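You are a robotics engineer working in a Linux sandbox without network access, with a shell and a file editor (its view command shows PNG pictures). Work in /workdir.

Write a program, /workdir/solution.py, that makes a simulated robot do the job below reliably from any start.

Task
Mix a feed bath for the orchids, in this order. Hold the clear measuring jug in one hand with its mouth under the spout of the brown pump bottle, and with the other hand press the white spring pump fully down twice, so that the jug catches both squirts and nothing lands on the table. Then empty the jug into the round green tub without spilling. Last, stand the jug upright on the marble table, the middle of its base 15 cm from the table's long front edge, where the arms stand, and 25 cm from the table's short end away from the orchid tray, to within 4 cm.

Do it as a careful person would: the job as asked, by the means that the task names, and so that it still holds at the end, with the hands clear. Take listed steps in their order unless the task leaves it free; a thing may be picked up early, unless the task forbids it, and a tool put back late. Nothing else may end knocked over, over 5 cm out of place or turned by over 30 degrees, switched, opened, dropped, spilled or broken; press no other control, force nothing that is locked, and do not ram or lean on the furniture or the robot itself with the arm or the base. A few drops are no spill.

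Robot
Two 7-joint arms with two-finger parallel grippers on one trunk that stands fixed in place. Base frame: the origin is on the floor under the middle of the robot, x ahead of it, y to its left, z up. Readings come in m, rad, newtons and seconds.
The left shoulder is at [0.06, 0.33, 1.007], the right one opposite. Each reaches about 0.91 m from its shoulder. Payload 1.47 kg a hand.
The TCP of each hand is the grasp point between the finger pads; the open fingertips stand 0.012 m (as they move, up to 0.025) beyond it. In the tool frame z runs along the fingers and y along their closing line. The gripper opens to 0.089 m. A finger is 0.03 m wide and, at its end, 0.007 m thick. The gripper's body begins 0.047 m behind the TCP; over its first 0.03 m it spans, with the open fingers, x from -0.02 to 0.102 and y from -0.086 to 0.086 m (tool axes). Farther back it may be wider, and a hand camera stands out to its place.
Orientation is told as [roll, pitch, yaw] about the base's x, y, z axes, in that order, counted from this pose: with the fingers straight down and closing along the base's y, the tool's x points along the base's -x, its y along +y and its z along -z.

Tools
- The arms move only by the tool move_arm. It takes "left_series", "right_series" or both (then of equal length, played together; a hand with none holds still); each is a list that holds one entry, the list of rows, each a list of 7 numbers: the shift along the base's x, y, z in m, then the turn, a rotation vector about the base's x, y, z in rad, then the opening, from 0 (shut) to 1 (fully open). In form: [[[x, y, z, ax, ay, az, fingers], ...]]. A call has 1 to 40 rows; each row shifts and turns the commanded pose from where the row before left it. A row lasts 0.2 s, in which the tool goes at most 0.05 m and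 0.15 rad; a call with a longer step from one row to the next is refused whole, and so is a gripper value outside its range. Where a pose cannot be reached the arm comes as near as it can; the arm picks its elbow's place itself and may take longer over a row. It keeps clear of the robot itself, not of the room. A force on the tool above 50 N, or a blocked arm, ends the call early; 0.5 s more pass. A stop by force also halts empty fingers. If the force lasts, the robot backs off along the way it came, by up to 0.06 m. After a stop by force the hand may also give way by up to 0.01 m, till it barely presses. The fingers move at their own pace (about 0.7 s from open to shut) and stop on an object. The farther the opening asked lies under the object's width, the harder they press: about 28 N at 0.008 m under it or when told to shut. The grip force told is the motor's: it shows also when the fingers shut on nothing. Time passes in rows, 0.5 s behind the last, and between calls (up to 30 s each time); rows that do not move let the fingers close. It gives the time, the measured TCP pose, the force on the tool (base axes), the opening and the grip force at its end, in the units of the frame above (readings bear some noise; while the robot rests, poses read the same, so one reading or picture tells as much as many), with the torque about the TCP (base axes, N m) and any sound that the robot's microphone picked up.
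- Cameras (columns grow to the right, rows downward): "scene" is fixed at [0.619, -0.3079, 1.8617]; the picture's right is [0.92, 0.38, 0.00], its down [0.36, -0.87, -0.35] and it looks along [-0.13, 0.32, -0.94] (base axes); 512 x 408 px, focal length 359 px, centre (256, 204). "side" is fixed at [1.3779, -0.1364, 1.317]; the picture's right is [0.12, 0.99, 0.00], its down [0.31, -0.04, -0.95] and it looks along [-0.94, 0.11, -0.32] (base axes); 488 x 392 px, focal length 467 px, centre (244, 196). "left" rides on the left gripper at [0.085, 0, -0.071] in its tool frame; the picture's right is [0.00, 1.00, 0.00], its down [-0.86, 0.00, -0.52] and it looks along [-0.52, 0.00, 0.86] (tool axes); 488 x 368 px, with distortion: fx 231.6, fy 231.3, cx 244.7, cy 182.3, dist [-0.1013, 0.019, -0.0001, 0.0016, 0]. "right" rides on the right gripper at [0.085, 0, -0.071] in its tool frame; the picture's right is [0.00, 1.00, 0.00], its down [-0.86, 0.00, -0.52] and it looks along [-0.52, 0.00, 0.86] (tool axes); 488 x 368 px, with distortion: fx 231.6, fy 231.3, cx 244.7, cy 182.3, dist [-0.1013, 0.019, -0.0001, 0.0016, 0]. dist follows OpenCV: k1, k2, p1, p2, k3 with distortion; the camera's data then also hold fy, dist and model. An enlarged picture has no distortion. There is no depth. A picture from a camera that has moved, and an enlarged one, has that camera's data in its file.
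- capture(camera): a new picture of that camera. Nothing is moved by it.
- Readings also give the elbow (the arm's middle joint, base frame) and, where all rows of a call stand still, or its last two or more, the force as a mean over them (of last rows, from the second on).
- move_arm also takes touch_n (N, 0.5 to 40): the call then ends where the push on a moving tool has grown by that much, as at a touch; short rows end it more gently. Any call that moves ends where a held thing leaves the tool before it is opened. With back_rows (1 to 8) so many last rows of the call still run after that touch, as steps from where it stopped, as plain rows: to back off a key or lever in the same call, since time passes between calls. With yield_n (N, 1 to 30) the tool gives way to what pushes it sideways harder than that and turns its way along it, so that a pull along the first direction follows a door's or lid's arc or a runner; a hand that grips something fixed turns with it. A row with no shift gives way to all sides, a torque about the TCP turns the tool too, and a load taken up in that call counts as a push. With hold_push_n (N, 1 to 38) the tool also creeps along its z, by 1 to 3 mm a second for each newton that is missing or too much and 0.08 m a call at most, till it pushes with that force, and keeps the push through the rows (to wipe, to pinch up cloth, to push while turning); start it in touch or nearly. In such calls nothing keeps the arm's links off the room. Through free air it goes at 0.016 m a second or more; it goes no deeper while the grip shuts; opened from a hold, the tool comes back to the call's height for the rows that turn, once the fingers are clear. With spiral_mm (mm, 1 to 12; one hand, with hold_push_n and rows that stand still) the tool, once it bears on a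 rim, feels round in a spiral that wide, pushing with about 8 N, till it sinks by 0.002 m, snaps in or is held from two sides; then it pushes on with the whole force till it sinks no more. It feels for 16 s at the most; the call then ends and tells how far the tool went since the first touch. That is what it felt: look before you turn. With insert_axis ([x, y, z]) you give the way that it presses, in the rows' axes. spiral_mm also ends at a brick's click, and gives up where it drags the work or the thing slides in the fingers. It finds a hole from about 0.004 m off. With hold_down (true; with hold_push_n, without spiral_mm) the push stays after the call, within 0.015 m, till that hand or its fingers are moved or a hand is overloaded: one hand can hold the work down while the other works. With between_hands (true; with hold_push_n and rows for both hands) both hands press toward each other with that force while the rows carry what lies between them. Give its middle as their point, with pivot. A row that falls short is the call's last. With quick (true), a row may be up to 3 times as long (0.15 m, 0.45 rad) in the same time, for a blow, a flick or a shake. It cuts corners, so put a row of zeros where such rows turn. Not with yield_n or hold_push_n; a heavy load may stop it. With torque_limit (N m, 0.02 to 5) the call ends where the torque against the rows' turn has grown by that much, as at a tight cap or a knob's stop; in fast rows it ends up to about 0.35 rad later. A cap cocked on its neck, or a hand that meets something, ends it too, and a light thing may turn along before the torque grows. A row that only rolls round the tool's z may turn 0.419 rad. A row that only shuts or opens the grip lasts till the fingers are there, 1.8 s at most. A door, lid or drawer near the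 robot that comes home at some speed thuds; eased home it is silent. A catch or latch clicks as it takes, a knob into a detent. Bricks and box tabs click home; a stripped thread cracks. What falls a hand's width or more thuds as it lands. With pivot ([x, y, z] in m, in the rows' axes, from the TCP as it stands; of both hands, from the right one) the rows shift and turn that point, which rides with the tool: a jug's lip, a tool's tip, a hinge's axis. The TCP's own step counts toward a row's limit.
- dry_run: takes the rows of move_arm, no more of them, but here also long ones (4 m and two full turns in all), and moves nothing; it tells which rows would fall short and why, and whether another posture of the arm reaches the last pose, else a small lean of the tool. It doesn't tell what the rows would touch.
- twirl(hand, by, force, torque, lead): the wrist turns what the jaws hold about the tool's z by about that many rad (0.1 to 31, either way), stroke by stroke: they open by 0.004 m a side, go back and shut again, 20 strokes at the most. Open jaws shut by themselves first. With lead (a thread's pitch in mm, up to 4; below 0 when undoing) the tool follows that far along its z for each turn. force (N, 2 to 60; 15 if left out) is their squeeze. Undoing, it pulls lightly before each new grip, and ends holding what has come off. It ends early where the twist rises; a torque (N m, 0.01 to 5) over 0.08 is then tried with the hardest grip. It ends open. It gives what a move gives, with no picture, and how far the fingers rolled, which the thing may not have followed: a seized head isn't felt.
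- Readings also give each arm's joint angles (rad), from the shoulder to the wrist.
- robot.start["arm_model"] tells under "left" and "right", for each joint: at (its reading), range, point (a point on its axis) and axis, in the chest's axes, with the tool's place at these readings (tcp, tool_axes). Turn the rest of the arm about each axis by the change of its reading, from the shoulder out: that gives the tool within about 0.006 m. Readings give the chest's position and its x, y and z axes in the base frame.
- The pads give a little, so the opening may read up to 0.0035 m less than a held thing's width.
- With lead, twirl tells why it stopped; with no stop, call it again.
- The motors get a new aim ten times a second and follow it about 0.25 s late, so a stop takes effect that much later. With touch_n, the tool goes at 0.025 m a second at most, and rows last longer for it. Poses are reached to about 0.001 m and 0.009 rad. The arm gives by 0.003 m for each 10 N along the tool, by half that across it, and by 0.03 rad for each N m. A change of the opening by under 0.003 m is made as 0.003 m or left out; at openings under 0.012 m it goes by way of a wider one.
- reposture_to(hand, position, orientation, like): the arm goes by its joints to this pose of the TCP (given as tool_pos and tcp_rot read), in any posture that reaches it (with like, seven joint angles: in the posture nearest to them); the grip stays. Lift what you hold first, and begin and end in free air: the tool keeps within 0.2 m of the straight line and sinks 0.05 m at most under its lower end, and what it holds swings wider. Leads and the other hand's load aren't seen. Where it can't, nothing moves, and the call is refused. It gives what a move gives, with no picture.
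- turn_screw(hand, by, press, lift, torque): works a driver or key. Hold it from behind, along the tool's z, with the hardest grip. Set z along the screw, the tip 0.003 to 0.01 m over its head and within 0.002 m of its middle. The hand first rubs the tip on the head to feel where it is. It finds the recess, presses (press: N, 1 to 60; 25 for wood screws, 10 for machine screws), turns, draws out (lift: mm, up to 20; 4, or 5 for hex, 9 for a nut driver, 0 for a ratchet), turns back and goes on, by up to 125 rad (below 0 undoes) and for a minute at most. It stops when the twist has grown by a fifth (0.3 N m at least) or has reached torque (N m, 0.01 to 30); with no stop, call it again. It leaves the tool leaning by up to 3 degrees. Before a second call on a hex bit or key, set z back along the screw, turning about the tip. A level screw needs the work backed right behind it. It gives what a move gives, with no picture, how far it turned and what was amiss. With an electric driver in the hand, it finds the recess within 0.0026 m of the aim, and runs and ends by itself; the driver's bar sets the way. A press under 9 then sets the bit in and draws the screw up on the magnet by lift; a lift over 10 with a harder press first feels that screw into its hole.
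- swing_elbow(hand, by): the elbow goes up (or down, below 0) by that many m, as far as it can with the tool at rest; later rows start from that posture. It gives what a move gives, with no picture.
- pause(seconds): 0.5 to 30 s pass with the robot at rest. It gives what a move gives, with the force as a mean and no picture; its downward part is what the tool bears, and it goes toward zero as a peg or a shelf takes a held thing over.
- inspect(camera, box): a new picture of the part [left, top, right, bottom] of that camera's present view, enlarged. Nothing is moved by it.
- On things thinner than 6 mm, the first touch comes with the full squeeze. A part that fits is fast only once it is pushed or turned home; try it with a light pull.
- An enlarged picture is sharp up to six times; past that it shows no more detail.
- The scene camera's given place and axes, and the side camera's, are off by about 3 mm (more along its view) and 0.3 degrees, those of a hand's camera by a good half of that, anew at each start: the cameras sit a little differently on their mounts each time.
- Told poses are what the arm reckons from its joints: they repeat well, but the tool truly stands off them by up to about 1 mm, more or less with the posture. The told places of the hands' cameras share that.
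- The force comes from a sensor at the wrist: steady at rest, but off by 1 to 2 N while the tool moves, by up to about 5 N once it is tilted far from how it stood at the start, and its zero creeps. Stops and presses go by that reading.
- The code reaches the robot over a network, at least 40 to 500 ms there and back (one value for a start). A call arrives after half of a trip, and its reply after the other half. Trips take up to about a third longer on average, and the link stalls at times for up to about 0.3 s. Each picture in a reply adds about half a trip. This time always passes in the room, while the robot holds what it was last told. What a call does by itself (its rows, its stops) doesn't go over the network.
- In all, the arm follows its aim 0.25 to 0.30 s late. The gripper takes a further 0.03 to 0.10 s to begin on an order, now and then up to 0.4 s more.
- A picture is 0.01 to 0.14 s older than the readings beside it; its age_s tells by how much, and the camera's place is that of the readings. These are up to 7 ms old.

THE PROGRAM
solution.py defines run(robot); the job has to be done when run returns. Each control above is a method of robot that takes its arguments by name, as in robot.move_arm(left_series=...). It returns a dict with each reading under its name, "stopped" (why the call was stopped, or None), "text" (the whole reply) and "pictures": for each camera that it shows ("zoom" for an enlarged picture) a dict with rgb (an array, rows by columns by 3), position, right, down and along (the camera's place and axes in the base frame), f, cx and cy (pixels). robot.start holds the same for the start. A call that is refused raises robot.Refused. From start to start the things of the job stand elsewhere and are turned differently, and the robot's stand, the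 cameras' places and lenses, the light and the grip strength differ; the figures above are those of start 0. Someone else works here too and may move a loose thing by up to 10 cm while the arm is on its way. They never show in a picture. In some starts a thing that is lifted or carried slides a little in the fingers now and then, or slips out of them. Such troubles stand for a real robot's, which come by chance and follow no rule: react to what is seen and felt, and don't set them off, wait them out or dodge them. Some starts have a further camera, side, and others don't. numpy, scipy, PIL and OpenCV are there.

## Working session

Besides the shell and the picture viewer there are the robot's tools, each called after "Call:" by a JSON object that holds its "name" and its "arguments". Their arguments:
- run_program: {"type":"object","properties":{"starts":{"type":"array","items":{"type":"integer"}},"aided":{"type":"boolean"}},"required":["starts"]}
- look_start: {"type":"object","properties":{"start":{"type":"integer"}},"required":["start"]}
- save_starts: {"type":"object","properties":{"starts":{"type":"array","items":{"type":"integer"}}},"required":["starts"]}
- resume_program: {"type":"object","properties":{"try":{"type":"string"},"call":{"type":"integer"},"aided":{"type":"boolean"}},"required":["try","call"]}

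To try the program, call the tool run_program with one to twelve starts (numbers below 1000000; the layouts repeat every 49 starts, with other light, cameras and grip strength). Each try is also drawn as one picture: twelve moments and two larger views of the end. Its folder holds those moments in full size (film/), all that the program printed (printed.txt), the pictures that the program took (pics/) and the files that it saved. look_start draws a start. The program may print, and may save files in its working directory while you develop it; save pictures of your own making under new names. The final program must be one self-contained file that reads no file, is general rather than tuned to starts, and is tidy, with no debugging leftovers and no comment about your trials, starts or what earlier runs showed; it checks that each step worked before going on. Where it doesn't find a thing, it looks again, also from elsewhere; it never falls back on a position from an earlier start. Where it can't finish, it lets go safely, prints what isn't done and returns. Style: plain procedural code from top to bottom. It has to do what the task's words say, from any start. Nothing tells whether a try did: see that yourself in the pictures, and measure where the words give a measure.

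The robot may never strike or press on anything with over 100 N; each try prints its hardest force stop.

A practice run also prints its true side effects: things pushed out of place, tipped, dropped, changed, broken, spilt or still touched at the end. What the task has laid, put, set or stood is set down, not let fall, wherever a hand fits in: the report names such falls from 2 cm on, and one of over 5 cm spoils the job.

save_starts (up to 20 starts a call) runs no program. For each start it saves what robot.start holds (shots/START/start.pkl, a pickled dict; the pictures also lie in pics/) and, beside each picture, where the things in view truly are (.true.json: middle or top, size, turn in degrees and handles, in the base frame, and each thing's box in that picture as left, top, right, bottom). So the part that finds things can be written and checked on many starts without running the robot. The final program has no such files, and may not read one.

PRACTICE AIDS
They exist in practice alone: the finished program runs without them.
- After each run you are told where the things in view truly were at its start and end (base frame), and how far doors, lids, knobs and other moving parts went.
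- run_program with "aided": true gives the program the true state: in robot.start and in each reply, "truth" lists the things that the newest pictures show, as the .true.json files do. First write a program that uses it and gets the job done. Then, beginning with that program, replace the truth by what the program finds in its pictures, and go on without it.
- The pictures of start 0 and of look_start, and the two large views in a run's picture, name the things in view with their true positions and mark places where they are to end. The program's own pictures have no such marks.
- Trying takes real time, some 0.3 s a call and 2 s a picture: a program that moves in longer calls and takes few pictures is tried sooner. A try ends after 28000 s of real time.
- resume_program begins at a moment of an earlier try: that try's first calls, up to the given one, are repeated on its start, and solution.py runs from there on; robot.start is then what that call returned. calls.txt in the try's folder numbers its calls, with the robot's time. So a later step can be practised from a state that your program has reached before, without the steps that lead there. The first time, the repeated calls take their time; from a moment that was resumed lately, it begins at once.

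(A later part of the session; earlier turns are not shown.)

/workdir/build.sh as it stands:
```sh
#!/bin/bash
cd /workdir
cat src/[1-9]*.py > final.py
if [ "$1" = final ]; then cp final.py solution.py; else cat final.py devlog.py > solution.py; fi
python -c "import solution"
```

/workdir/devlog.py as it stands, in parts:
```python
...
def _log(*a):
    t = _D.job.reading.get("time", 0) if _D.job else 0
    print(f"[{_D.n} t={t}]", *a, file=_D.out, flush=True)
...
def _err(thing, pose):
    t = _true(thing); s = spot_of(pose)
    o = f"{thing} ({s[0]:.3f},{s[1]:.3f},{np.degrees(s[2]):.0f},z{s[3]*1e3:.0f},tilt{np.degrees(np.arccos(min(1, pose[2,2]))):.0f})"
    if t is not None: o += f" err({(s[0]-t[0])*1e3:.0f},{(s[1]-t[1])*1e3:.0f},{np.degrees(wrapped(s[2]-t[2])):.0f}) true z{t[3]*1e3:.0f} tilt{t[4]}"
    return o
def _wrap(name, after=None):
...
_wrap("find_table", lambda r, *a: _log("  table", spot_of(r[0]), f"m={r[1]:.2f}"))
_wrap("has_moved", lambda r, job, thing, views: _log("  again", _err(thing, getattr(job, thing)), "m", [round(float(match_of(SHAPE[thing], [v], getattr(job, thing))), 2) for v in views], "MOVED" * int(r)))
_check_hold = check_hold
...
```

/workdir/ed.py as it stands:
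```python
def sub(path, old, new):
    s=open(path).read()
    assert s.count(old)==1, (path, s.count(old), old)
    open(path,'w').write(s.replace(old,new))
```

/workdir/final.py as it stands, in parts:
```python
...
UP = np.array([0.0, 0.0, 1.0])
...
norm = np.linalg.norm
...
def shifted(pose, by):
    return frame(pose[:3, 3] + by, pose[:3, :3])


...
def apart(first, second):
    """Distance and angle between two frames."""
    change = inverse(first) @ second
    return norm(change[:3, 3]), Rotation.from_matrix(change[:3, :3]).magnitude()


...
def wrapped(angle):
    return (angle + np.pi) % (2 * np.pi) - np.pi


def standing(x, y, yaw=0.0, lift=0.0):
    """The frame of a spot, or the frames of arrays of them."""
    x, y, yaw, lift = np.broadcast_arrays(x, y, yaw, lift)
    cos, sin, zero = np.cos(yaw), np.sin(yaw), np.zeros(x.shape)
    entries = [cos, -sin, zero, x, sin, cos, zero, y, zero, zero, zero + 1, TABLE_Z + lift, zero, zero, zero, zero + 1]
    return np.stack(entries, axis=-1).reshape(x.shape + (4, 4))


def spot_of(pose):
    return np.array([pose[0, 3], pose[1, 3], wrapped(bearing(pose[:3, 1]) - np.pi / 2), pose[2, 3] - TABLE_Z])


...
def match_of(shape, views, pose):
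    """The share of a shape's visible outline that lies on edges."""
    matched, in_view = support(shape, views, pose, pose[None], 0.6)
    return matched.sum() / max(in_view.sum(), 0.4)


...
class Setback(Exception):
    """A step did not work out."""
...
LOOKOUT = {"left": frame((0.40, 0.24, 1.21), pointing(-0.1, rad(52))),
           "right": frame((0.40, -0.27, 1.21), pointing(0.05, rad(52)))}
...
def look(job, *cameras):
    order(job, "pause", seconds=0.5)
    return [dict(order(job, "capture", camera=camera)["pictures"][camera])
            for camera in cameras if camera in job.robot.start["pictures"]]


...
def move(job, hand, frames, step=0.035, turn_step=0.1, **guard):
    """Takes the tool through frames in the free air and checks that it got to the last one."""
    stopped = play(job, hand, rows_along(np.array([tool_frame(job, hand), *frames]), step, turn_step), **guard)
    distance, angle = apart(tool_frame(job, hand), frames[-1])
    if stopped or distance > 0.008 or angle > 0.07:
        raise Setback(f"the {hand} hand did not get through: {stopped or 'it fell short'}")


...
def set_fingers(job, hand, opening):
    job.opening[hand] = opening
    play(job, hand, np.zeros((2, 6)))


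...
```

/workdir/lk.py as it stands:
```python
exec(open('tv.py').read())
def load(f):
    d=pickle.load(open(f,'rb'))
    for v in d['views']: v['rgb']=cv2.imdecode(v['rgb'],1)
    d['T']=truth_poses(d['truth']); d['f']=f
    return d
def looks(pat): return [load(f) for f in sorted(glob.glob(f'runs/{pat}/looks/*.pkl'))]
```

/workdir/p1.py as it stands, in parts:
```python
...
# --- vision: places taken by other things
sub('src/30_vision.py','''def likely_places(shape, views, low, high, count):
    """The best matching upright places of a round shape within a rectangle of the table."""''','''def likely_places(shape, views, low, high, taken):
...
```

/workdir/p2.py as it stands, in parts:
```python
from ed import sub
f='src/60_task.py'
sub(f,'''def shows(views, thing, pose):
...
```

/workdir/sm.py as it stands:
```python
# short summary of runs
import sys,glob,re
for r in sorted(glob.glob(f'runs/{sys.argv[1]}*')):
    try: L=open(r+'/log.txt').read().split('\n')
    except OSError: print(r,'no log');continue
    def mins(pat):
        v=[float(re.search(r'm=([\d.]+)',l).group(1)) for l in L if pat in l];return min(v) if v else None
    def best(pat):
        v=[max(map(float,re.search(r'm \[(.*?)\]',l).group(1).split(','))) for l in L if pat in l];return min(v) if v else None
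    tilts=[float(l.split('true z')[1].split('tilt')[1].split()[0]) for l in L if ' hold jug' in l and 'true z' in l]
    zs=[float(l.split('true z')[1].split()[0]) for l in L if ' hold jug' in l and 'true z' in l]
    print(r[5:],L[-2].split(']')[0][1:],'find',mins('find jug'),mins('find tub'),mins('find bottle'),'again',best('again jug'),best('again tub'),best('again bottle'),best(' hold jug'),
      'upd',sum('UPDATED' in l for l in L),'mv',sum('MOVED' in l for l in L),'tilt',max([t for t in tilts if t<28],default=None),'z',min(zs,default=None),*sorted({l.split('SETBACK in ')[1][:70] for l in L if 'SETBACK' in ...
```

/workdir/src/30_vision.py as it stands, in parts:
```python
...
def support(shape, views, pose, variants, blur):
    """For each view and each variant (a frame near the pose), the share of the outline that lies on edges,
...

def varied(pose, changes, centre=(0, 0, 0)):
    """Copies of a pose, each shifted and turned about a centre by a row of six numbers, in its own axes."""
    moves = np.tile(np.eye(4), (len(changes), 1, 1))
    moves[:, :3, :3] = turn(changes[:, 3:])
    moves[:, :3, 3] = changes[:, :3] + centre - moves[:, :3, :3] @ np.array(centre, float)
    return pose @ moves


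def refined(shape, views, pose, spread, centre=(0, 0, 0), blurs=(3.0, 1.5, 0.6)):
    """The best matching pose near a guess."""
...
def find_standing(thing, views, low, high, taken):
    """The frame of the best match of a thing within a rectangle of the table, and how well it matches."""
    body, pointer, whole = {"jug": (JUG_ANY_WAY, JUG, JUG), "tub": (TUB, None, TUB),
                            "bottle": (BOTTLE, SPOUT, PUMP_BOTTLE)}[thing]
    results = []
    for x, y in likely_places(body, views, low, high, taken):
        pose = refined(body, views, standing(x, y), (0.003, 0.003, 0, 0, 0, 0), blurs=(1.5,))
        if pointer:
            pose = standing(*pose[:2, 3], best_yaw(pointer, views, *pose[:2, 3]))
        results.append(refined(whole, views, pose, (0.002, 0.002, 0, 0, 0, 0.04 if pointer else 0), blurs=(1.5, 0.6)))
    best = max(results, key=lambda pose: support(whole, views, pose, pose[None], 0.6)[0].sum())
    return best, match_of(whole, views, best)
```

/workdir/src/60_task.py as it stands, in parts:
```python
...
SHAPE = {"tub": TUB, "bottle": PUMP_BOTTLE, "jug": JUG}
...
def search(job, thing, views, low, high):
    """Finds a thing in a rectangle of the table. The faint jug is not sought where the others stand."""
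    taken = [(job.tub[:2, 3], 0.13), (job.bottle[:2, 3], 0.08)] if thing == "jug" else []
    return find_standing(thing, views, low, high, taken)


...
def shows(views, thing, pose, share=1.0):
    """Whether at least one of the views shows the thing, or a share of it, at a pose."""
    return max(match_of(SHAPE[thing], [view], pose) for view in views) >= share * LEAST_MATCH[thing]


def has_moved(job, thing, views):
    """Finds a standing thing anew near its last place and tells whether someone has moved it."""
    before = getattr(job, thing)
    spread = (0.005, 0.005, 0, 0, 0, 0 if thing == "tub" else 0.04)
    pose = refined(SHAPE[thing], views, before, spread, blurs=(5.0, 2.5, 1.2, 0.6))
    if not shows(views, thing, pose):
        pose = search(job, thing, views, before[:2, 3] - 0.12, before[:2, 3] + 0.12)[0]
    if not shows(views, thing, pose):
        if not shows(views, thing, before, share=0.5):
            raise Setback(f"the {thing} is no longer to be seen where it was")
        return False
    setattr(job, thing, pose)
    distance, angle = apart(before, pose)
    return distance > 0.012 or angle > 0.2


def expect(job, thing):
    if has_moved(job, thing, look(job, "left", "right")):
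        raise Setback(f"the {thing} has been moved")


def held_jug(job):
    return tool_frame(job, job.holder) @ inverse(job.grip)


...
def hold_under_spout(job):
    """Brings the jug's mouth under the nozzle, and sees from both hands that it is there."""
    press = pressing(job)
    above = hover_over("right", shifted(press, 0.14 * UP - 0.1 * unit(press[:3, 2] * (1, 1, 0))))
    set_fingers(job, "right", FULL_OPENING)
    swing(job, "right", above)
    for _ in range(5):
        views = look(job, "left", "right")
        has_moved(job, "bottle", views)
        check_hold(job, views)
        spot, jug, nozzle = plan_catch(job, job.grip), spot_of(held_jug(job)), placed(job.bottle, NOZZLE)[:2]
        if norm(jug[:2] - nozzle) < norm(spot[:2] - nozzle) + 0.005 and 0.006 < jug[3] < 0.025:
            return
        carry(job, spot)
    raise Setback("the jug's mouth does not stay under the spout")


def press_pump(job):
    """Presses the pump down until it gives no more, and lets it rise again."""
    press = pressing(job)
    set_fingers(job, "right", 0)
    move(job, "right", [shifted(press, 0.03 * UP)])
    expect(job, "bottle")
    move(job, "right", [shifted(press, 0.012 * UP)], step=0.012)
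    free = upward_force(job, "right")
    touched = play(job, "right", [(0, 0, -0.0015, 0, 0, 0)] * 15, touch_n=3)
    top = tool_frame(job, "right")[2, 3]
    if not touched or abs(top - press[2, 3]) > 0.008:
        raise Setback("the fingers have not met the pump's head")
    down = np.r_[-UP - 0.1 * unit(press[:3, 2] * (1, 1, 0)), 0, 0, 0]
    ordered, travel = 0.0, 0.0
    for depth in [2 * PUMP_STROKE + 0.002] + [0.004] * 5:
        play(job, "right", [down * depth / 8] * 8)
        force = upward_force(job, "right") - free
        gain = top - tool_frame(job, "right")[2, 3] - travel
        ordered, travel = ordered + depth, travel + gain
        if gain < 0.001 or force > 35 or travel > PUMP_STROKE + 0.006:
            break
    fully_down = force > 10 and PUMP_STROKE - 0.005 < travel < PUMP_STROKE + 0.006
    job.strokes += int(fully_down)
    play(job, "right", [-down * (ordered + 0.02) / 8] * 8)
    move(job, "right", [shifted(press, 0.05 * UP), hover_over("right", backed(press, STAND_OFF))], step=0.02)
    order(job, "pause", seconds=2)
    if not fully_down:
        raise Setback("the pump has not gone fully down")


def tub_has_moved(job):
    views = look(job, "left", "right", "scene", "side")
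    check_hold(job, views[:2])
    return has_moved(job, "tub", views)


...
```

View /workdir/v/z.png

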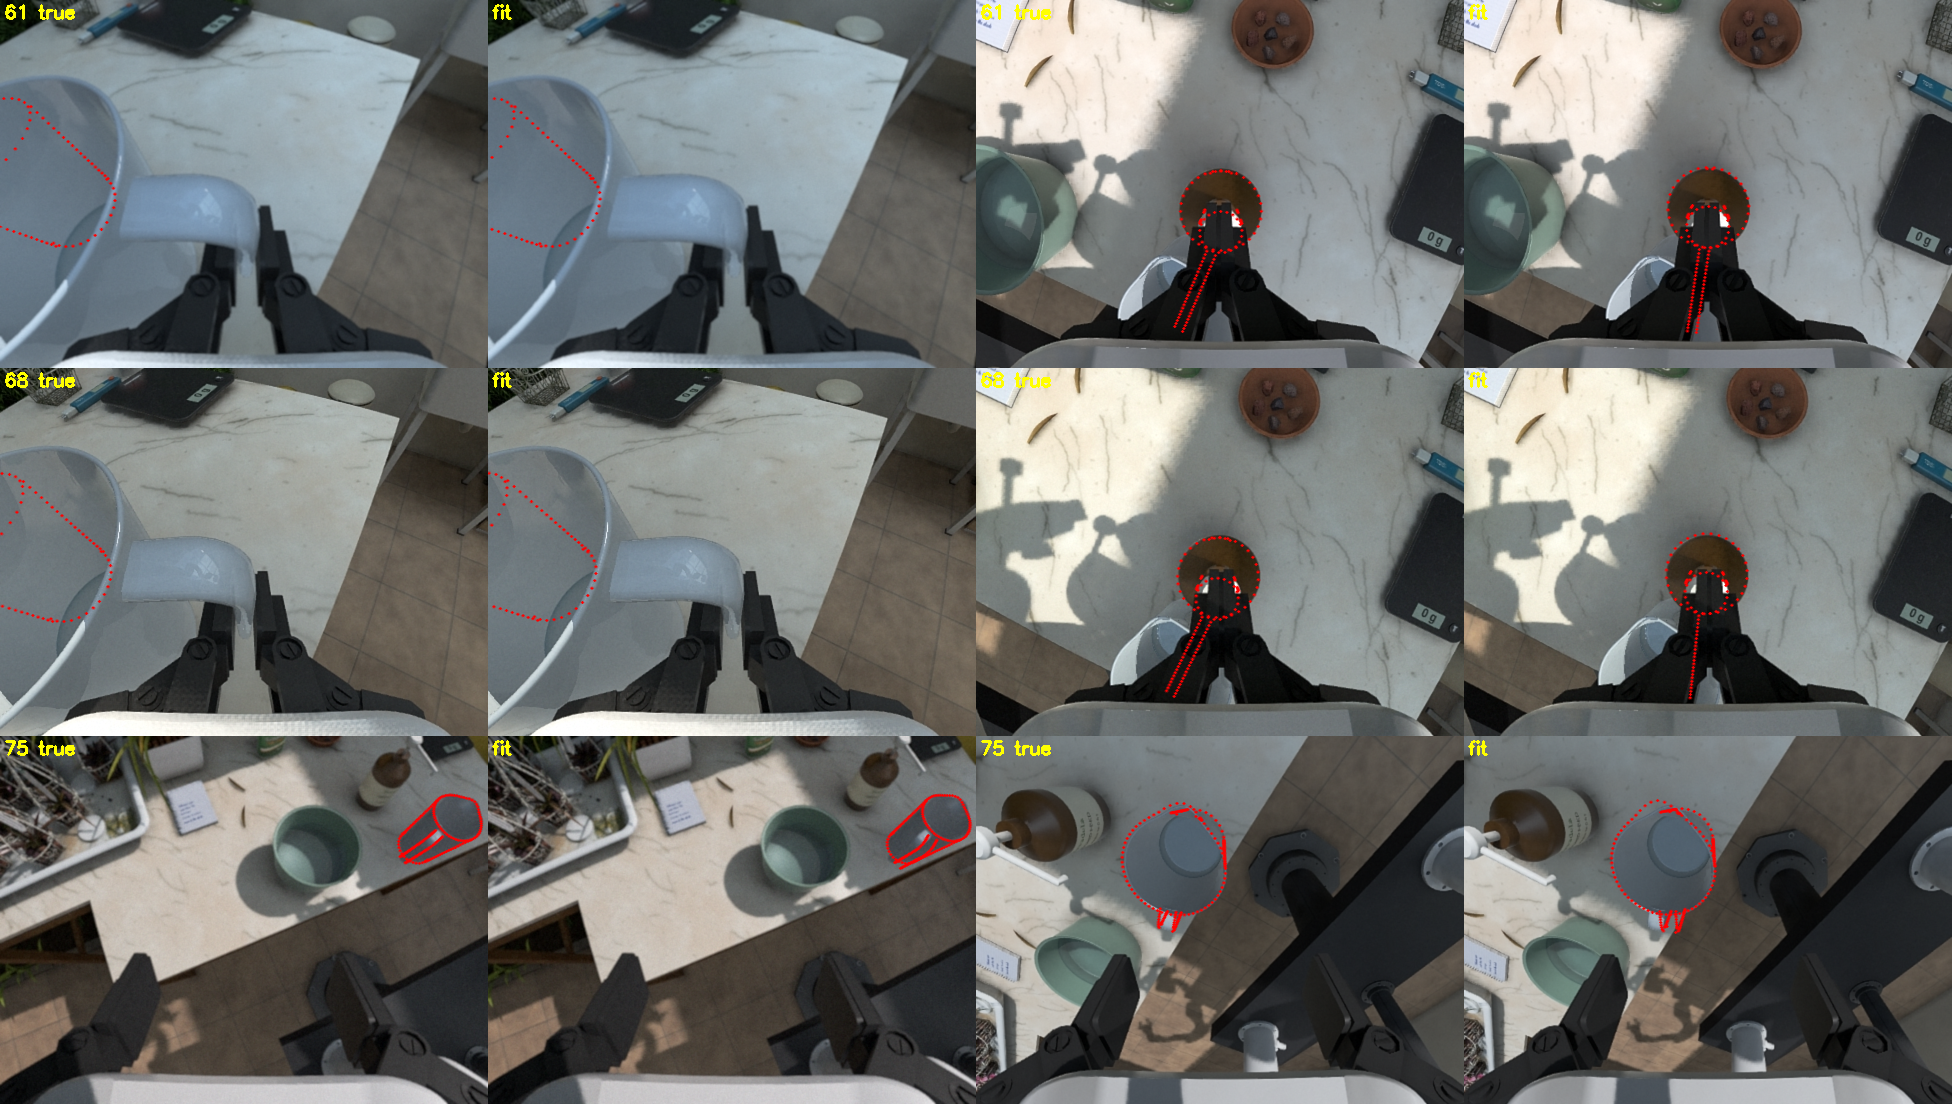

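```bash
cd /workdir; cat > p3.py <<'E'
from ed import sub
f='src/60_task.py'
sub('src/30_vision.py','''def varied(''','''def best_of(shape, views, poses):
    return max(poses, key=lambda pose: support(shape, views, pose, pose[None], 0.6)[0].sum())


def varied(''')
sub('src/30_vision.py','''    best = max(results, key=lambda pose: support(whole, views, pose, pose[None], 0.6)[0].sum())
''','''    best = best_of(whole, views, results)
''')
sub(f,'''    before = getattr(job, thing)
    spread = (0.005, 0.005, 0, 0, 0, 0 if thing == "tub" else 0.04)
    pose = refined(SHAPE[thing], views, before, spread, blurs=(5.0, 2.5, 1.2, 0.6))
''','''    before, shape = getattr(job, thing), SHAPE[thing]
    spread = np.array([0.005, 0.005, 0, 0, 0, 0 if thing == "tub" else 0.04])
    pose = best_of(shape, views, [refined(shape, views, before, 0.3 * spread, blurs=(1.5, 0.6)),
                                  refined(shape, views, before, spread, blurs=(5.0, 2.5, 1.2, 0.6))])
''')
sub(f,'''    distance, angle = apart(before, pose)
    return distance > 0.012 or angle > 0.2
''','''    return apart(before, pose)[0] > 0.014
''')
sub(f,'''    set_fingers(job, "right", 0)
    move(job, "right", [shifted(press, 0.03 * UP)])
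    expect(job, "bottle")
''','''    move(job, "right", [shifted(press, 0.045 * UP)])
    expect(job, "bottle")
    set_fingers(job, "right", 0)
''')
sub(f,'''[shifted(press, 0.05 * UP), hover_over''','''[shifted(press, 0.045 * UP), hover_over''')
E
python p3.py; ./build.sh
grep -E "find (tub|bottle|jug)|table" runs/018_start79/log.txt | cut -c1-140; grep -E "find bottle" runs/018_start68/log.txt | cut -c1-140;  grep -E "again tub" runs/018_start7[089]/log.txt | cut -c1-160
cat > c15.py <<'E'
# replay has_moved on all standing-jug looks
exec(open('lk.py').read())
rng=np.random.default_rng(1);E=[]
for f in sorted(glob.glob(sys.argv[1]+'/looks/*.pkl')):
    d=pickle.load(open(f,'rb'))
    if d['holder'] or d['n']>70 or apart(d['tools']['left'],LOOKOUT['left'])[0]<0.02: continue
    d=load(f);T=d['T'];t=spot_of(T['jug'])
    job=SimpleNamespace(tub=T['tub'],bottle=T['bottle'],jug=standing(*(t[:3]+rng.normal(size=3)*(0.002,0.002,0.02))))
    try: m=has_moved(job,'jug',d['views'])
    except Setback as e: print(f,e);continue
    e=spot_of(job.jug)-t;E.append((norm(e[:2])*1e3,abs(np.degrees(wrapped(e[2])))))
    if m or E[-1][0]>5 or E[-1][1]>3: print(f,m,np.round(E[-1],1))
print(len(E),np.mean(E,0),np.max(E,0))
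E
(python c15.py 'runs/018*' > a.out & python c15.py 'runs/01[47]*' > b.out; wait); cat a.out b.out
```

```text
[7 t=10.5]   table [ 0.43 -0.56  0.    0.  ] m=0.90
[7 t=10.5]   find tub (0.529,0.311,0,z0,tilt0) err(-1,-2,0) true z0 tilt0.0 m=0.90 [0.94, 0.84]
[7 t=10.5]   find bottle (0.681,-0.101,178,z0,tilt0) err(1,-1,-2) true z0 tilt-0.0 m=0.70 [0.67, 0.73]
[7 t=10.5]   find jug (0.508,-0.249,17,z-0,tilt0) err(1,0,0) true z0 tilt0.0 m=0.76 [0.76, 0.76]
[40 t=66.6]   table [ 0.43  -0.558  0.     0.   ] m=0.85
[40 t=66.6]   find tub (0.530,0.311,-0,z0,tilt0) err(-0,-2,-0) true z0 tilt0.0 m=0.91 [0.95, 0.85]
[40 t=66.6]   find bottle (0.681,-0.101,179,z0,tilt0) err(1,-1,-1) true z0 tilt-0.0 m=0.70 [0.67, 0.72]
[40 t=66.6]   find jug (0.510,-0.240,-143,z0,tilt0) err(1,0,1) true z0 tilt0.0 m=0.76 [0.82, 0.72]
[124 t=178.9]   find tub (0.529,0.315,0,z0,tilt0) err(-1,2,0) true z0 tilt0.0 m=0.33 [0.05, 0.19, 0.39, 0.41]
[151 t=245.1]   table [ 0.43 -0.56  0.    0.  ] m=0.91
[151 t=245.1]   find tub (0.530,0.311,0,z0,tilt0) err(0,-2,0) true z0 tilt0.0 m=0.91 [0.94, 0.85]
[151 t=245.1]   find bottle (0.681,-0.101,179,z0,tilt0) err(1,-1,-1) true z0 tilt-0.0 m=0.69 [0.66, 0.72]
[151 t=245.1]   find jug (0.580,-0.306,-158,z-0,tilt0) err(-1,0,1) true z0 tilt0.0 m=0.68 [0.81, 0.62]
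[7 t=11.1]   find bottle (0.683,-0.100,-180,z-0,tilt0) err(3,-0,0) true z0 tilt-0.0 m=0.66 [0.66, 0.65]
[39 t=65.5]   find bottle (0.684,-0.100,-180,z0,tilt0) err(4,-0,0) true z0 tilt-0.0 m=0.66 [0.67, 0.66]
[73 t=113.2]   find bottle (0.684,-0.099,-161,z-0,tilt0) err(4,1,19) true z0 tilt-0.0 m=0.37 [0.08, 0.44]
[88 t=141.4]   find bottle (0.683,-0.101,-180,z0,tilt0) err(3,-1,0) true z0 tilt-0.0 m=0.67 [0.67, 0.67]
[137 t=216.4]   find bottle (0.683,-0.100,-180,z-0,tilt0) err(3,-0,0) true z0 tilt-0.0 m=0.66 [0.66, 0.66]
[186 t=291.5]   find bottle (0.683,-0.100,-180,z0,tilt0) err(3,-0,0) true z0 tilt-0.0 m=0.66 [0.66, 0.66]
[220 t=337.1]   find bottle (0.683,-0.101,-164,z0,tilt0) err(3,-1,16) true z0 tilt-0.0 m=0.32 [0.06, 0.45]
[235 t=365.4]   find bottle (0.684,-0.100,-180,z0,tilt0) err(4,-0,0) true z0 tilt-0.0 m=0.66 [0.65, 0.66]
[304 t=469.4]   find bottle (0.684,-0.100,-180,z0,tilt0) err(4,-0,0) true z0 tilt-0.0 m=0.66 [0.69, 0.62]
[353 t=547.7]   find bottle (0.683,-0.100,-180,z0,tilt0) err(3,-0,0) true z0 tilt-0.0 m=0.67 [0.68, 0.66]
[444 t=712.7]   find bottle (0.683,-0.100,-180,z0,tilt0) err(3,0,0) true z0 tilt-0.0 m=0.67 [0.68, 0.66]
runs/018_start70/log.txt:[110 t=163.0]   again tub (0.595,0.296,0,z-0,tilt0) err(-1,-3,0) true z0 tilt0.0 m [0.0, 0.76, 0.87, 0.71] 
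runs/018_start70/log.txt:[117 t=173.7]   again tub (0.594,0.298,-0,z-0,tilt0) err(-2,-1,-0) true z0 tilt0.0 m [0.05, 0.46, 0.74, 0.43] 
runs/018_start70/log.txt:[123 t=180.3]   again tub (0.595,0.295,-0,z-0,tilt0) err(-1,-4,-0) true z0 tilt0.0 m [0.08, 0.19, 0.5, 0.49] 
runs/018_start78/log.txt:[111 t=164.9]   again tub (0.572,0.403,0,z0,tilt0) err(-1,-0,0) true z0 tilt0.0 m [0.01, 0.45, 0.8, 0.77] 
runs/018_start78/log.txt:[118 t=175.0]   again tub (0.565,0.409,0,z0,tilt0) err(-8,6,0) true z0 tilt0.0 m [-0.01, 0.09, 0.79, 0.14] 
runs/018_start78/log.txt:[124 t=181.6]   again tub (0.572,0.404,0,z0,tilt0) err(-1,1,0) true z0 tilt0.0 m [0.02, 0.29, 0.48, 0.42] 
runs/018_start79/log.txt:[111 t=162.2]   again tub (0.530,0.312,0,z0,tilt0) err(-0,-1,0) true z0 tilt0.0 m [0.02, 0.7, 0.82, 0.58] 
runs/018_start79/log.txt:[118 t=172.7]   again tub (0.529,0.312,0,z0,tilt0) err(-1,-1,0) true z0 tilt0.0 m [0.04, 0.52, 0.73, 0.21] 
runs/018_start79/log.txt:[124 t=178.9]   again tub (0.529,0.312,0,z0,tilt0) err(-1,-1,0) true z0 tilt0.0 m [0.02, 0.18, 0.39, 0.42] 
68 [1.715 0.663] [4.1   1.804]
135 [1.739 0.707] [3.965 2.805]
```

```bash
cd /workdir; cat > p4.py <<'E'
from ed import sub
f='src/60_task.py'
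s=open(f).read()
a=s.index('def has_moved(');b=s.index('def held_jug(')
s=s[:a]+'''def find_again(job, thing, views):
    """The frame of a standing thing, sought near its last place. A thing that is largely hidden there has stayed."""
    before, shape = getattr(job, thing), SHAPE[thing]
    spread = np.array([0.005, 0.005, 0, 0, 0, 0 if thing == "tub" else 0.04])
    pose = best_of(shape, views, [refined(shape, views, before, 0.3 * spread, blurs=(1.5, 0.6)),
                                  refined(shape, views, before, spread, blurs=(5.0, 2.5, 1.2, 0.6))])
    if shows(views, thing, pose):
        return pose
    elsewhere = search(job, thing, views, before[:2, 3] - 0.12, before[:2, 3] + 0.12)[0]
    if shows(views, thing, elsewhere):
        return elsewhere
    if shows(views, thing, pose, share=0.6):
        return before
    raise Setback(f"the {thing} is no longer to be seen where it was")


def expect(job, thing):
    """Takes a closer look at a thing that a hand is on its way to."""
    pose = find_again(job, thing, look(job, "left", "right"))
    if apart(pose, getattr(job, thing))[0] > 0.014:
        raise Setback(f"the {thing} has been moved")
    setattr(job, thing, pose)


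'''+s[b:]
open(f,'w').write(s)
sub(f,'''        has_moved(job, "bottle", views)
''','''        job.bottle = find_again(job, "bottle", views)
''')
sub(f,'''    return has_moved(job, "tub", views)
''','''    tub = find_again(job, "tub", views)
    moved = apart(tub, job.tub)[0] > 0.018
    if moved:
        job.tub = tub
    return moved
''')
s=open('devlog.py').read()
a=s.index('_wrap("has_moved"');b=s.index('\n',a)
s=s[:a]+'''_wrap("find_again", lambda r, job, thing, views: _log("  again", _err(thing, r), "m", [round(float(match_of(SHAPE[thing], [v], r)), 2) for v in views], "MOVED" * int(apart(r, getattr(job, thing))[0] > 0.014), "HIDDEN" * int(r is getattr(job, thing))))'''+s[b:]
open('devlog.py','w').write(s)
E
python p4.py; ./build.sh
```

```text
(no output)
```

Call:
{"name": "run_program", "arguments": {"starts": [61,75,80,81,82,83,84,85,86,87,88,89], "aided": true}}

```text
start 61: the program ran to its end; ended at 239 s after 149 calls; force stops 0; side effects: none; picture: runs/019_start61/film.png
truly, at the start (base frame, m): measuring jug middle [0.448, -0.1, 0.852], turned -95.0 degrees; feed pump middle [0.615, -0.15, 0.974], slid to -0.0 (shut 0.0, open 0.013); soaking tub middle [0.486, 0.14, 0.831], turned 3.0 degrees; marble table front strip top [0.515, 0.04, 0.78], turned -90.0 degrees
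truly, at the end (base frame, m): measuring jug middle [0.514, -0.358, 0.852], turned -167.0 degrees; feed pump middle [0.615, -0.15, 0.974], slid to -0.0 (shut 0.0, open 0.013); soaking tub middle [0.486, 0.14, 0.831], turned 3.0 degrees; marble table front strip top [0.515, 0.04, 0.78], turned -90.0 degrees; orchid feed bottle middle [0.63, -0.15, 0.861], turned -90.0 degrees
truly, parts that move: feed pump slides from 0 (shut) to 13 (open) mm: -0 at the start, -0 to 13 on the way, -0 at the end; plant mister trigger turns from 0 (shut) to 20 (open) degrees: -0 at the start, -0 to -0 on the way, -0 at the end; kitchen scale tare button slides from 0 (shut) to 2 (open) mm: -0 at the start, -0 to -0 on the way, -0 at the end
Done: both squirts are caught, the jug is emptied into the tub and stands at its place.

start 75: the program ran to its end; ended at 230 s after 149 calls; force stops 0; side effects: none; picture: runs/019_start75/film.png
truly, at the start (base frame, m): measuring jug middle [0.493, -0.087, 0.852], turned 106.0 degrees; feed pump middle [0.665, -0.05, 0.974], slid to -0.0 (shut 0.0, open 0.013); soaking tub middle [0.569, 0.214, 0.831], turned 94.0 degrees; marble table front strip top [0.565, 0.14, 0.78], turned -90.0 degrees
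truly, at the end (base frame, m): measuring jug middle [0.569, -0.262, 0.852], turned -162.0 degrees; feed pump middle [0.665, -0.05, 0.974], slid to -0.0 (shut 0.0, open 0.013); soaking tub middle [0.569, 0.214, 0.831], turned 94.0 degrees; marble table front strip top [0.565, 0.14, 0.78], turned -90.0 degrees
truly, parts that move: feed pump slides from 0 (shut) to 13 (open) mm: -0 at the start, -0 to 13 on the way, -0 at the end; kitchen scale tare button slides from 0 (shut) to 2 (open) mm: -0 at the start, -0 to -0 on the way, -0 at the end; light meter key slides from 0 (shut) to 2 (open) mm: -0 at the start, -0 to -0 on the way, -0 at the end; plant mister trigger turns from 0 (shut) to 20 (open) degrees: -0 at the start, -0 to -0 on the way, -0 at the end
Done: both squirts are caught, the jug is emptied into the tub and stands at its place.

start 80: the program ran to its end; ended at 208 s after 118 calls; force stops 0; side effects: none; picture: runs/019_start80/film.png
truly, at the start (base frame, m): measuring jug middle [0.544, -0.307, 0.852], turned -156.0 degrees; feed pump middle [0.665, -0.15, 0.974], slid to -0.0 (shut 0.0, open 0.013); soaking tub middle [0.618, 0.383, 0.831], turned 82.0 degrees; marble table front strip top [0.565, 0.04, 0.78], turned -90.0 degrees
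truly, at the end (base frame, m): measuring jug middle [0.564, -0.36, 0.852], turned -161.0 degrees; feed pump middle [0.665, -0.15, 0.974], slid to -0.0 (shut 0.0, open 0.013); soaking tub middle [0.618, 0.383, 0.831], turned 82.0 degrees; marble table front strip top [0.565, 0.04, 0.78], turned -90.0 degrees
truly, parts that move: feed pump slides from 0 (shut) to 13 (open) mm: -0 at the start, -0 to 13 on the way, -0 at the end; kitchen scale tare button slides from 0 (shut) to 2 (open) mm: -0 at the start, -0 to -0 on the way, -0 at the end; plant mister trigger turns from 0 (shut) to 20 (open) degrees: -0 at the start, -0 to -0 on the way, -0 at the end; long orchid leaf turns from -60 (shut) to 70 (open) degrees: -0 at the start, -0 to -0 on the way, -0 at the end; long orchid leaf turns from -60 (shut) to 70 (open) degrees: -0 at the start, -0 to -0 on the way, -0 at the end; long orchid leaf turns from -60 (shut) to 70 (open) degrees: 0 at the start, 0 to 0 on the way, 0 at the end; long orchid leaf turns from -60 (shut) to 70 (open) degrees: 0 at the start, 0 to 0 on the way, 0 at the end; long orchid leaf turns from -60 (shut) to 70 (open) degrees: 0 at the start, 0 to 0 on the way, 0 at the end
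Done: both squirts are caught, the jug is emptied into the tub and stands at its place.

start 81: the program ran to its end; ended at 273 s after 150 calls; force stops 0; side effects: none; picture: runs/019_start81/film.png
truly, at the start (base frame, m): measuring jug middle [0.576, 0.061, 0.852], turned -6.0 degrees; feed pump middle [0.715, -0.1, 0.974], slid to -0.0 (shut 0.0, open 0.013); soaking tub middle [0.615, 0.42, 0.831], turned -148.0 degrees; marble table front strip top [0.615, 0.09, 0.78], turned -90.0 degrees
truly, at the end (base frame, m): measuring jug middle [0.613, -0.317, 0.852], turned -161.0 degrees; feed pump middle [0.715, -0.1, 0.974], slid to -0.0 (shut 0.0, open 0.013); soaking tub middle [0.615, 0.42, 0.831], turned -148.0 degrees; marble table front strip top [0.615, 0.09, 0.78], turned -90.0 degrees
truly, parts that move: feed pump slides from 0 (shut) to 13 (open) mm: -0 at the start, -0 to 13 on the way, -0 at the end; light meter key slides from 0 (shut) to 2 (open) mm: -0 at the start, -0 to -0 on the way, -0 at the end; plant mister trigger turns from 0 (shut) to 20 (open) degrees: -0 at the start, -0 to -0 on the way, -0 at the end; long orchid leaf turns from -60 (shut) to 70 (open) degrees: -0 at the start, -0 to -0 on the way, -0 at the end; long orchid leaf turns from -60 (shut) to 70 (open) degrees: -0 at the start, -0 to -0 on the way, -0 at the end; long orchid leaf turns from -60 (shut) to 70 (open) degrees: 0 at the start, 0 to 0 on the way, 0 at the end; long orchid leaf turns from -60 (shut) to 70 (open) degrees: 0 at the start, 0 to 0 on the way, 0 at the end; long orchid leaf turns from -60 (shut) to 70 (open) degrees: 0 at the start, 0 to 0 on the way, 0 at the end
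Done: both squirts are caught, the jug is emptied into the tub and stands at its place.

start 82: the program ran to its end; ended at 289 s after 150 calls; force stops 0; side effects: none; picture: runs/019_start82/film.png
truly, at the start (base frame, m): measuring jug middle [0.507, -0.238, 0.852], turned 124.0 degrees; feed pump middle [0.665, -0.05, 0.974], slid to -0.0 (shut 0.0, open 0.013); soaking tub middle [0.588, 0.44, 0.831], turned 113.0 degrees; marble table front strip top [0.565, 0.14, 0.78], turned -90.0 degrees
truly, at the end (base frame, m): measuring jug middle [0.57, -0.26, 0.852], turned -158.0 degrees; feed pump middle [0.665, -0.05, 0.974], slid to -0.0 (shut 0.0, open 0.013); soaking tub middle [0.588, 0.44, 0.831], turned 113.0 degrees; marble table front strip top [0.565, 0.14, 0.78], turned -90.0 degrees
truly, parts that move: feed pump slides from 0 (shut) to 13 (open) mm: -0 at the start, -0 to 13 on the way, -0 at the end; kitchen scale tare button slides from 0 (shut) to 2 (open) mm: -0 at the start, -0 to -0 on the way, -0 at the end; light meter key slides from 0 (shut) to 2 (open) mm: -0 at the start, -0 to -0 on the way, -0 at the end; plant mister trigger turns from 0 (shut) to 20 (open) degrees: -0 at the start, -0 to -0 on the way, -0 at the end; long orchid leaf turns from -60 (shut) to 70 (open) degrees: -0 at the start, -0 to -0 on the way, -0 at the end; long orchid leaf turns from -60 (shut) to 70 (open) degrees: 0 at the start, 0 to 0 on the way, 0 at the end; long orchid leaf turns from -60 (shut) to 70 (open) degrees: 0 at the start, 0 to 0 on the way, 0 at the end; long orchid leaf turns from -60 (shut) to 70 (open) degrees: -0 at the start, -0 to -0 on the way, -0 at the end
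Done: both squirts are caught, the jug is emptied into the tub and stands at its place.

start 83: the program ran to its end; ended at 255 s after 149 calls; force stops 0; side effects: none; picture: runs/019_start83/film.png
truly, at the start (base frame, m): measuring jug middle [0.447, -0.085, 0.852], turned -73.0 degrees; feed pump middle [0.615, -0.1, 0.974], slid to -0.0 (shut 0.0, open 0.013); soaking tub middle [0.466, 0.245, 0.831], turned -105.0 degrees; marble table front strip top [0.515, 0.09, 0.78], turned -90.0 degrees
truly, at the end (base frame, m): measuring jug middle [0.51, -0.305, 0.852], turned -167.0 degrees; feed pump middle [0.615, -0.1, 0.974], slid to -0.0 (shut 0.0, open 0.013); soaking tub middle [0.466, 0.245, 0.831], turned -105.0 degrees; marble table front strip top [0.515, 0.09, 0.78], turned -90.0 degrees
truly, parts that move: feed pump slides from 0 (shut) to 13 (open) mm: -0 at the start, -0 to 13 on the way, -0 at the end; light meter key slides from 0 (shut) to 2 (open) mm: -0 at the start, -0 to -0 on the way, -0 at the end; plant mister trigger turns from 0 (shut) to 20 (open) degrees: -0 at the start, -0 to -0 on the way, -0 at the end; long orchid leaf turns from -60 (shut) to 70 (open) degrees: -0 at the start, -0 to -0 on the way, -0 at the end; kitchen scale tare button slides from 0 (shut) to 2 (open) mm: -0 at the start, -0 to -0 on the way, -0 at the end
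Done: both squirts are caught, the jug is emptied into the tub and stands at its place.

start 84: the program ran to its end; ended at 201 s after 118 calls; force stops 0; side effects: none; picture: runs/019_start84/film.png
truly, at the start (base frame, m): measuring jug middle [0.553, -0.015, 0.852], turned -134.0 degrees; feed pump middle [0.715, -0.05, 0.974], slid to -0.0 (shut 0.0, open 0.013); soaking tub middle [0.626, 0.444, 0.831], turned -5.0 degrees; marble table front strip top [0.615, 0.14, 0.78], turned -90.0 degrees
truly, at the end (base frame, m): measuring jug middle [0.614, -0.267, 0.852], turned -154.0 degrees; feed pump middle [0.715, -0.05, 0.974], slid to -0.0 (shut 0.0, open 0.013); soaking tub middle [0.626, 0.444, 0.831], turned -5.0 degrees; marble table front strip top [0.615, 0.14, 0.78], turned -90.0 degrees
truly, parts that move: feed pump slides from 0 (shut) to 13 (open) mm: -0 at the start, -0 to 13 on the way, -0 at the end; kitchen scale tare button slides from 0 (shut) to 2 (open) mm: -0 at the start, -0 to -0 on the way, -0 at the end; plant mister trigger turns from 0 (shut) to 20 (open) degrees: -0 at the start, -0 to -0 on the way, -0 at the end; light meter key slides from 0 (shut) to 2 (open) mm: -0 at the start, -0 to -0 on the way, -0 at the end; long orchid leaf turns from -60 (shut) to 70 (open) degrees: -0 at the start, -0 to -0 on the way, -0 at the end; long orchid leaf turns from -60 (shut) to 70 (open) degrees: 0 at the start, 0 to 0 on the way, 0 at the end; long orchid leaf turns from -60 (shut) to 70 (open) degrees: 0 at the start, 0 to 0 on the way, 0 at the end; long orchid leaf turns from -60 (shut) to 70 (open) degrees: 0 at the start, 0 to 0 on the way, 0 at the end
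Done: both squirts are caught, the jug is emptied into the tub and stands at its place.

start 85: the program ran to its end; ended at 215 s after 117 calls; force stops 0; side effects: none; picture: runs/019_start85/film.png
truly, at the start (base frame, m): measuring jug middle [0.543, -0.22, 0.852], turned -161.0 degrees; feed pump middle [0.615, -0.05, 0.974], slid to -0.0 (shut 0.0, open 0.013); soaking tub middle [0.543, 0.197, 0.831], turned 98.0 degrees; marble table front strip top [0.515, 0.14, 0.78], turned -90.0 degrees
truly, at the end (base frame, m): measuring jug middle [0.522, -0.257, 0.852], turned -164.0 degrees; feed pump middle [0.615, -0.05, 0.974], slid to -0.0 (shut 0.0, open 0.013); soaking tub middle [0.543, 0.197, 0.831], turned 98.0 degrees; marble table front strip top [0.515, 0.14, 0.78], turned -90.0 degrees
truly, parts that move: feed pump slides from 0 (shut) to 13 (open) mm: -0 at the start, -0 to 13 on the way, -0 at the end; kitchen scale tare button slides from 0 (shut) to 2 (open) mm: -0 at the start, -0 to -0 on the way, -0 at the end; light meter key slides from 0 (shut) to 2 (open) mm: -0 at the start, -0 to -0 on the way, -0 at the end; plant mister trigger turns from 0 (shut) to 20 (open) degrees: -0 at the start, -0 to -0 on the way, -0 at the end; long orchid leaf turns from -60 (shut) to 70 (open) degrees: -0 at the start, -0 to -0 on the way, -0 at the end
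Done: both squirts are caught, the jug is emptied into the tub and stands at its place.

start 86: the program ran to its end; ended at 307 s after 150 calls; force stops 0; side effects: none; picture: runs/019_start86/film.png
truly, at the start (base frame, m): measuring jug middle [0.555, -0.066, 0.852], turned 152.0 degrees; feed pump middle [0.715, -0.05, 0.974], slid to -0.0 (shut 0.0, open 0.013); soaking tub middle [0.616, 0.265, 0.831], turned 97.0 degrees; marble table front strip top [0.615, 0.14, 0.78], turned -90.0 degrees
truly, at the end (base frame, m): measuring jug middle [0.622, -0.262, 0.852], turned -159.0 degrees; feed pump middle [0.715, -0.05, 0.974], slid to -0.0 (shut 0.0, open 0.013); soaking tub middle [0.616, 0.265, 0.831], turned 97.0 degrees; marble table front strip top [0.615, 0.14, 0.78], turned -90.0 degrees
truly, parts that move: feed pump slides from 0 (shut) to 13 (open) mm: -0 at the start, -0 to 13 on the way, -0 at the end; kitchen scale tare button slides from 0 (shut) to 2 (open) mm: -0 at the start, -0 to -0 on the way, -0 at the end; light meter key slides from 0 (shut) to 2 (open) mm: -0 at the start, -0 to -0 on the way, -0 at the end; plant mister trigger turns from 0 (shut) to 20 (open) degrees: -0 at the start, -0 to -0 on the way, -0 at the end; long orchid leaf turns from -60 (shut) to 70 (open) degrees: -0 at the start, -0 to -0 on the way, -0 at the end
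Done: both squirts are caught, the jug is emptied into the tub and stands at its place.

start 87: the program ran to its end; ended at 266 s after 151 calls; force stops 0; side effects: none; picture: runs/019_start87/film.png
truly, at the start (base frame, m): measuring jug middle [0.542, -0.192, 0.852], turned 80.0 degrees; feed pump middle [0.665, -0.05, 0.974], slid to -0.0 (shut 0.0, open 0.013); soaking tub middle [0.601, 0.494, 0.831], turned -8.0 degrees; marble table front strip top [0.565, 0.14, 0.78], turned -90.0 degrees
truly, at the end (base frame, m): measuring jug middle [0.561, -0.262, 0.852], turned -158.0 degrees; feed pump middle [0.665, -0.05, 0.974], slid to -0.0 (shut 0.0, open 0.013); soaking tub middle [0.601, 0.494, 0.831], turned -8.0 degrees; marble table front strip top [0.565, 0.14, 0.78], turned -90.0 degrees
truly, parts that move: feed pump slides from 0 (shut) to 13 (open) mm: -0 at the start, -0 to 13 on the way, -0 at the end; kitchen scale tare button slides from 0 (shut) to 2 (open) mm: -0 at the start, -0 to -0 on the way, -0 at the end; light meter key slides from 0 (shut) to 2 (open) mm: -0 at the start, -0 to -0 on the way, -0 at the end; plant mister trigger turns from 0 (shut) to 20 (open) degrees: -0 at the start, -0 to -0 on the way, -0 at the end; long orchid leaf turns from -60 (shut) to 70 (open) degrees: -0 at the start, -0 to -0 on the way, -0 at the end; long orchid leaf turns from -60 (shut) to 70 (open) degrees: 0 at the start, 0 to 0 on the way, 0 at the end; long orchid leaf turns from -60 (shut) to 70 (open) degrees: 0 at the start, 0 to 0 on the way, 0 at the end; long orchid leaf turns from -60 (shut) to 70 (open) degrees: 0 at the start, 0 to 0 on the way, 0 at the end
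Done: both squirts are caught, the jug is emptied into the tub and stands at its place.

start 88: the program ran to its end; ended at 256 s after 149 calls; force stops 0; side effects: none; picture: runs/019_start88/film.png
truly, at the start (base frame, m): measuring jug middle [0.571, 0.021, 0.852], turned -179.0 degrees; feed pump middle [0.715, -0.1, 0.974], slid to -0.0 (shut 0.0, open 0.013); soaking tub middle [0.611, 0.303, 0.831], turned -111.0 degrees; marble table front strip top [0.615, 0.09, 0.78], turned -90.0 degrees
truly, at the end (base frame, m): measuring jug middle [0.619, -0.314, 0.852], turned -157.0 degrees; feed pump middle [0.715, -0.1, 0.974], slid to -0.0 (shut 0.0, open 0.013); soaking tub middle [0.611, 0.303, 0.831], turned -111.0 degrees; marble table front strip top [0.615, 0.09, 0.78], turned -90.0 degrees
truly, parts that move: feed pump slides from 0 (shut) to 13 (open) mm: -0 at the start, -0 to 13 on the way, -0 at the end; plant mister trigger turns from 0 (shut) to 20 (open) degrees: -0 at the start, -0 to -0 on the way, -0 at the end; light meter key slides from 0 (shut) to 2 (open) mm: -0 at the start, -0 to -0 on the way, -0 at the end; long orchid leaf turns from -60 (shut) to 70 (open) degrees: -0 at the start, -0 to -0 on the way, -0 at the end; long orchid leaf turns from -60 (shut) to 70 (open) degrees: -0 at the start, -0 to -0 on the way, -0 at the end; long orchid leaf turns from -60 (shut) to 70 (open) degrees: 0 at the start, 0 to 0 on the way, 0 at the end; long orchid leaf turns from -60 (shut) to 70 (open) degrees: 0 at the start, 0 to 0 on the way, 0 at the end; long orchid leaf turns from -60 (shut) to 70 (open) degrees: 0 at the start, 0 to 0 on the way, 0 at the end
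Done: both squirts are caught, the jug is emptied into the tub and stands at its place.

start 89: the program ran to its end; ended at 232 s after 117 calls; force stops 0; side effects: none; picture: runs/019_start89/film.png
truly, at the start (base frame, m): measuring jug middle [0.572, -0.208, 0.852], turned -155.0 degrees; feed pump middle [0.715, -0.05, 0.974], slid to -0.0 (shut 0.0, open 0.013); soaking tub middle [0.633, 0.3, 0.831], turned 28.0 degrees; marble table front strip top [0.615, 0.14, 0.78], turned -90.0 degrees
truly, at the end (base frame, m): measuring jug middle [0.617, -0.267, 0.852], turned -156.0 degrees; feed pump middle [0.715, -0.05, 0.974], slid to -0.0 (shut 0.0, open 0.013); soaking tub middle [0.633, 0.3, 0.831], turned 28.0 degrees; marble table front strip top [0.615, 0.14, 0.78], turned -90.0 degrees
truly, parts that move: feed pump slides from 0 (shut) to 13 (open) mm: -0 at the start, -0 to 13 on the way, -0 at the end; kitchen scale tare button slides from 0 (shut) to 2 (open) mm: -0 at the start, -0 to -0 on the way, -0 at the end; plant mister trigger turns from 0 (shut) to 20 (open) degrees: -0 at the start, -0 to -0 on the way, -0 at the end; light meter key slides from 0 (shut) to 2 (open) mm: -0 at the start, -0 to -0 on the way, -0 at the end; long orchid leaf turns from -60 (shut) to 70 (open) degrees: -0 at the start, -0 to -0 on the way, -0 at the end; long orchid leaf turns from -60 (shut) to 70 (open) degrees: 0 at the start, 0 to 0 on the way, 0 at the end; long orchid leaf turns from -60 (shut) to 70 (open) degrees: 0 at the start, 0 to 0 on the way, 0 at the end; long orchid leaf turns from -60 (shut) to 70 (open) degrees: 0 at the start, 0 to 0 on the way, 0 at the end
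Done: both squirts are caught, the jug is emptied into the tub and stands at its place.
```

```bash
cd /workdir; python sm.py 019 | cut -c1-170
```

```text
019_start61 149 t=238.5 find 0.67 0.84 0.68 again 0.66 0.78 0.82 0.62 upd 1 mv 0 tilt 1.0 z 13.0
019_start75 149 t=229.3 find 0.63 0.85 0.63 again 0.59 0.66 0.83 0.56 upd 3 mv 0 tilt 4.0 z 10.0
019_start80 118 t=207.5 find 0.57 0.81 0.67 again 0.55 0.75 0.81 0.57 upd 1 mv 0 tilt 1.0 z 13.0
019_start81 150 t=272.1 find 0.59 0.86 0.63 again 0.64 0.63 0.81 0.59 upd 1 mv 0 tilt 6.0 z 6.0
019_start82 150 t=288.3 find 0.73 0.88 0.68 again 0.63 0.73 0.83 0.61 upd 2 mv 0 tilt 1.0 z 13.0
019_start83 149 t=254.0 find 0.68 0.91 0.7 again 0.63 0.68 0.83 0.58 upd 1 mv 0 tilt 4.0 z 13.0
019_start84 118 t=200.1 find 0.55 0.8 0.61 again 0.54 0.84 0.82 0.59 upd 2 mv 0 tilt 1.0 z 14.0
019_start85 117 t=213.8 find 0.67 0.86 0.67 again 0.63 0.83 0.84 0.53 upd 4 mv 0 tilt 4.0 z 17.0
019_start86 150 t=305.0 find 0.59 0.89 0.61 again 0.56 0.66 0.83 0.59 upd 3 mv 0 tilt 1.0 z 12.0
019_start87 151 t=265.1 find 0.61 0.8 0.64 again 0.57 0.69 0.83 0.52 upd 1 mv 0 tilt 1.0 z 14.0
019_start88 149 t=255.6 find 0.61 0.84 0.64 again 0.63 0.83 0.82 0.67 upd 0 mv 0 tilt 1.0 z 14.0
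019_start89 117 t=230.9 find 0.7 0.85 0.65 again 0.64 0.6 0.84 0.64 upd 0 mv 0 tilt 1.0 z 13.0
```

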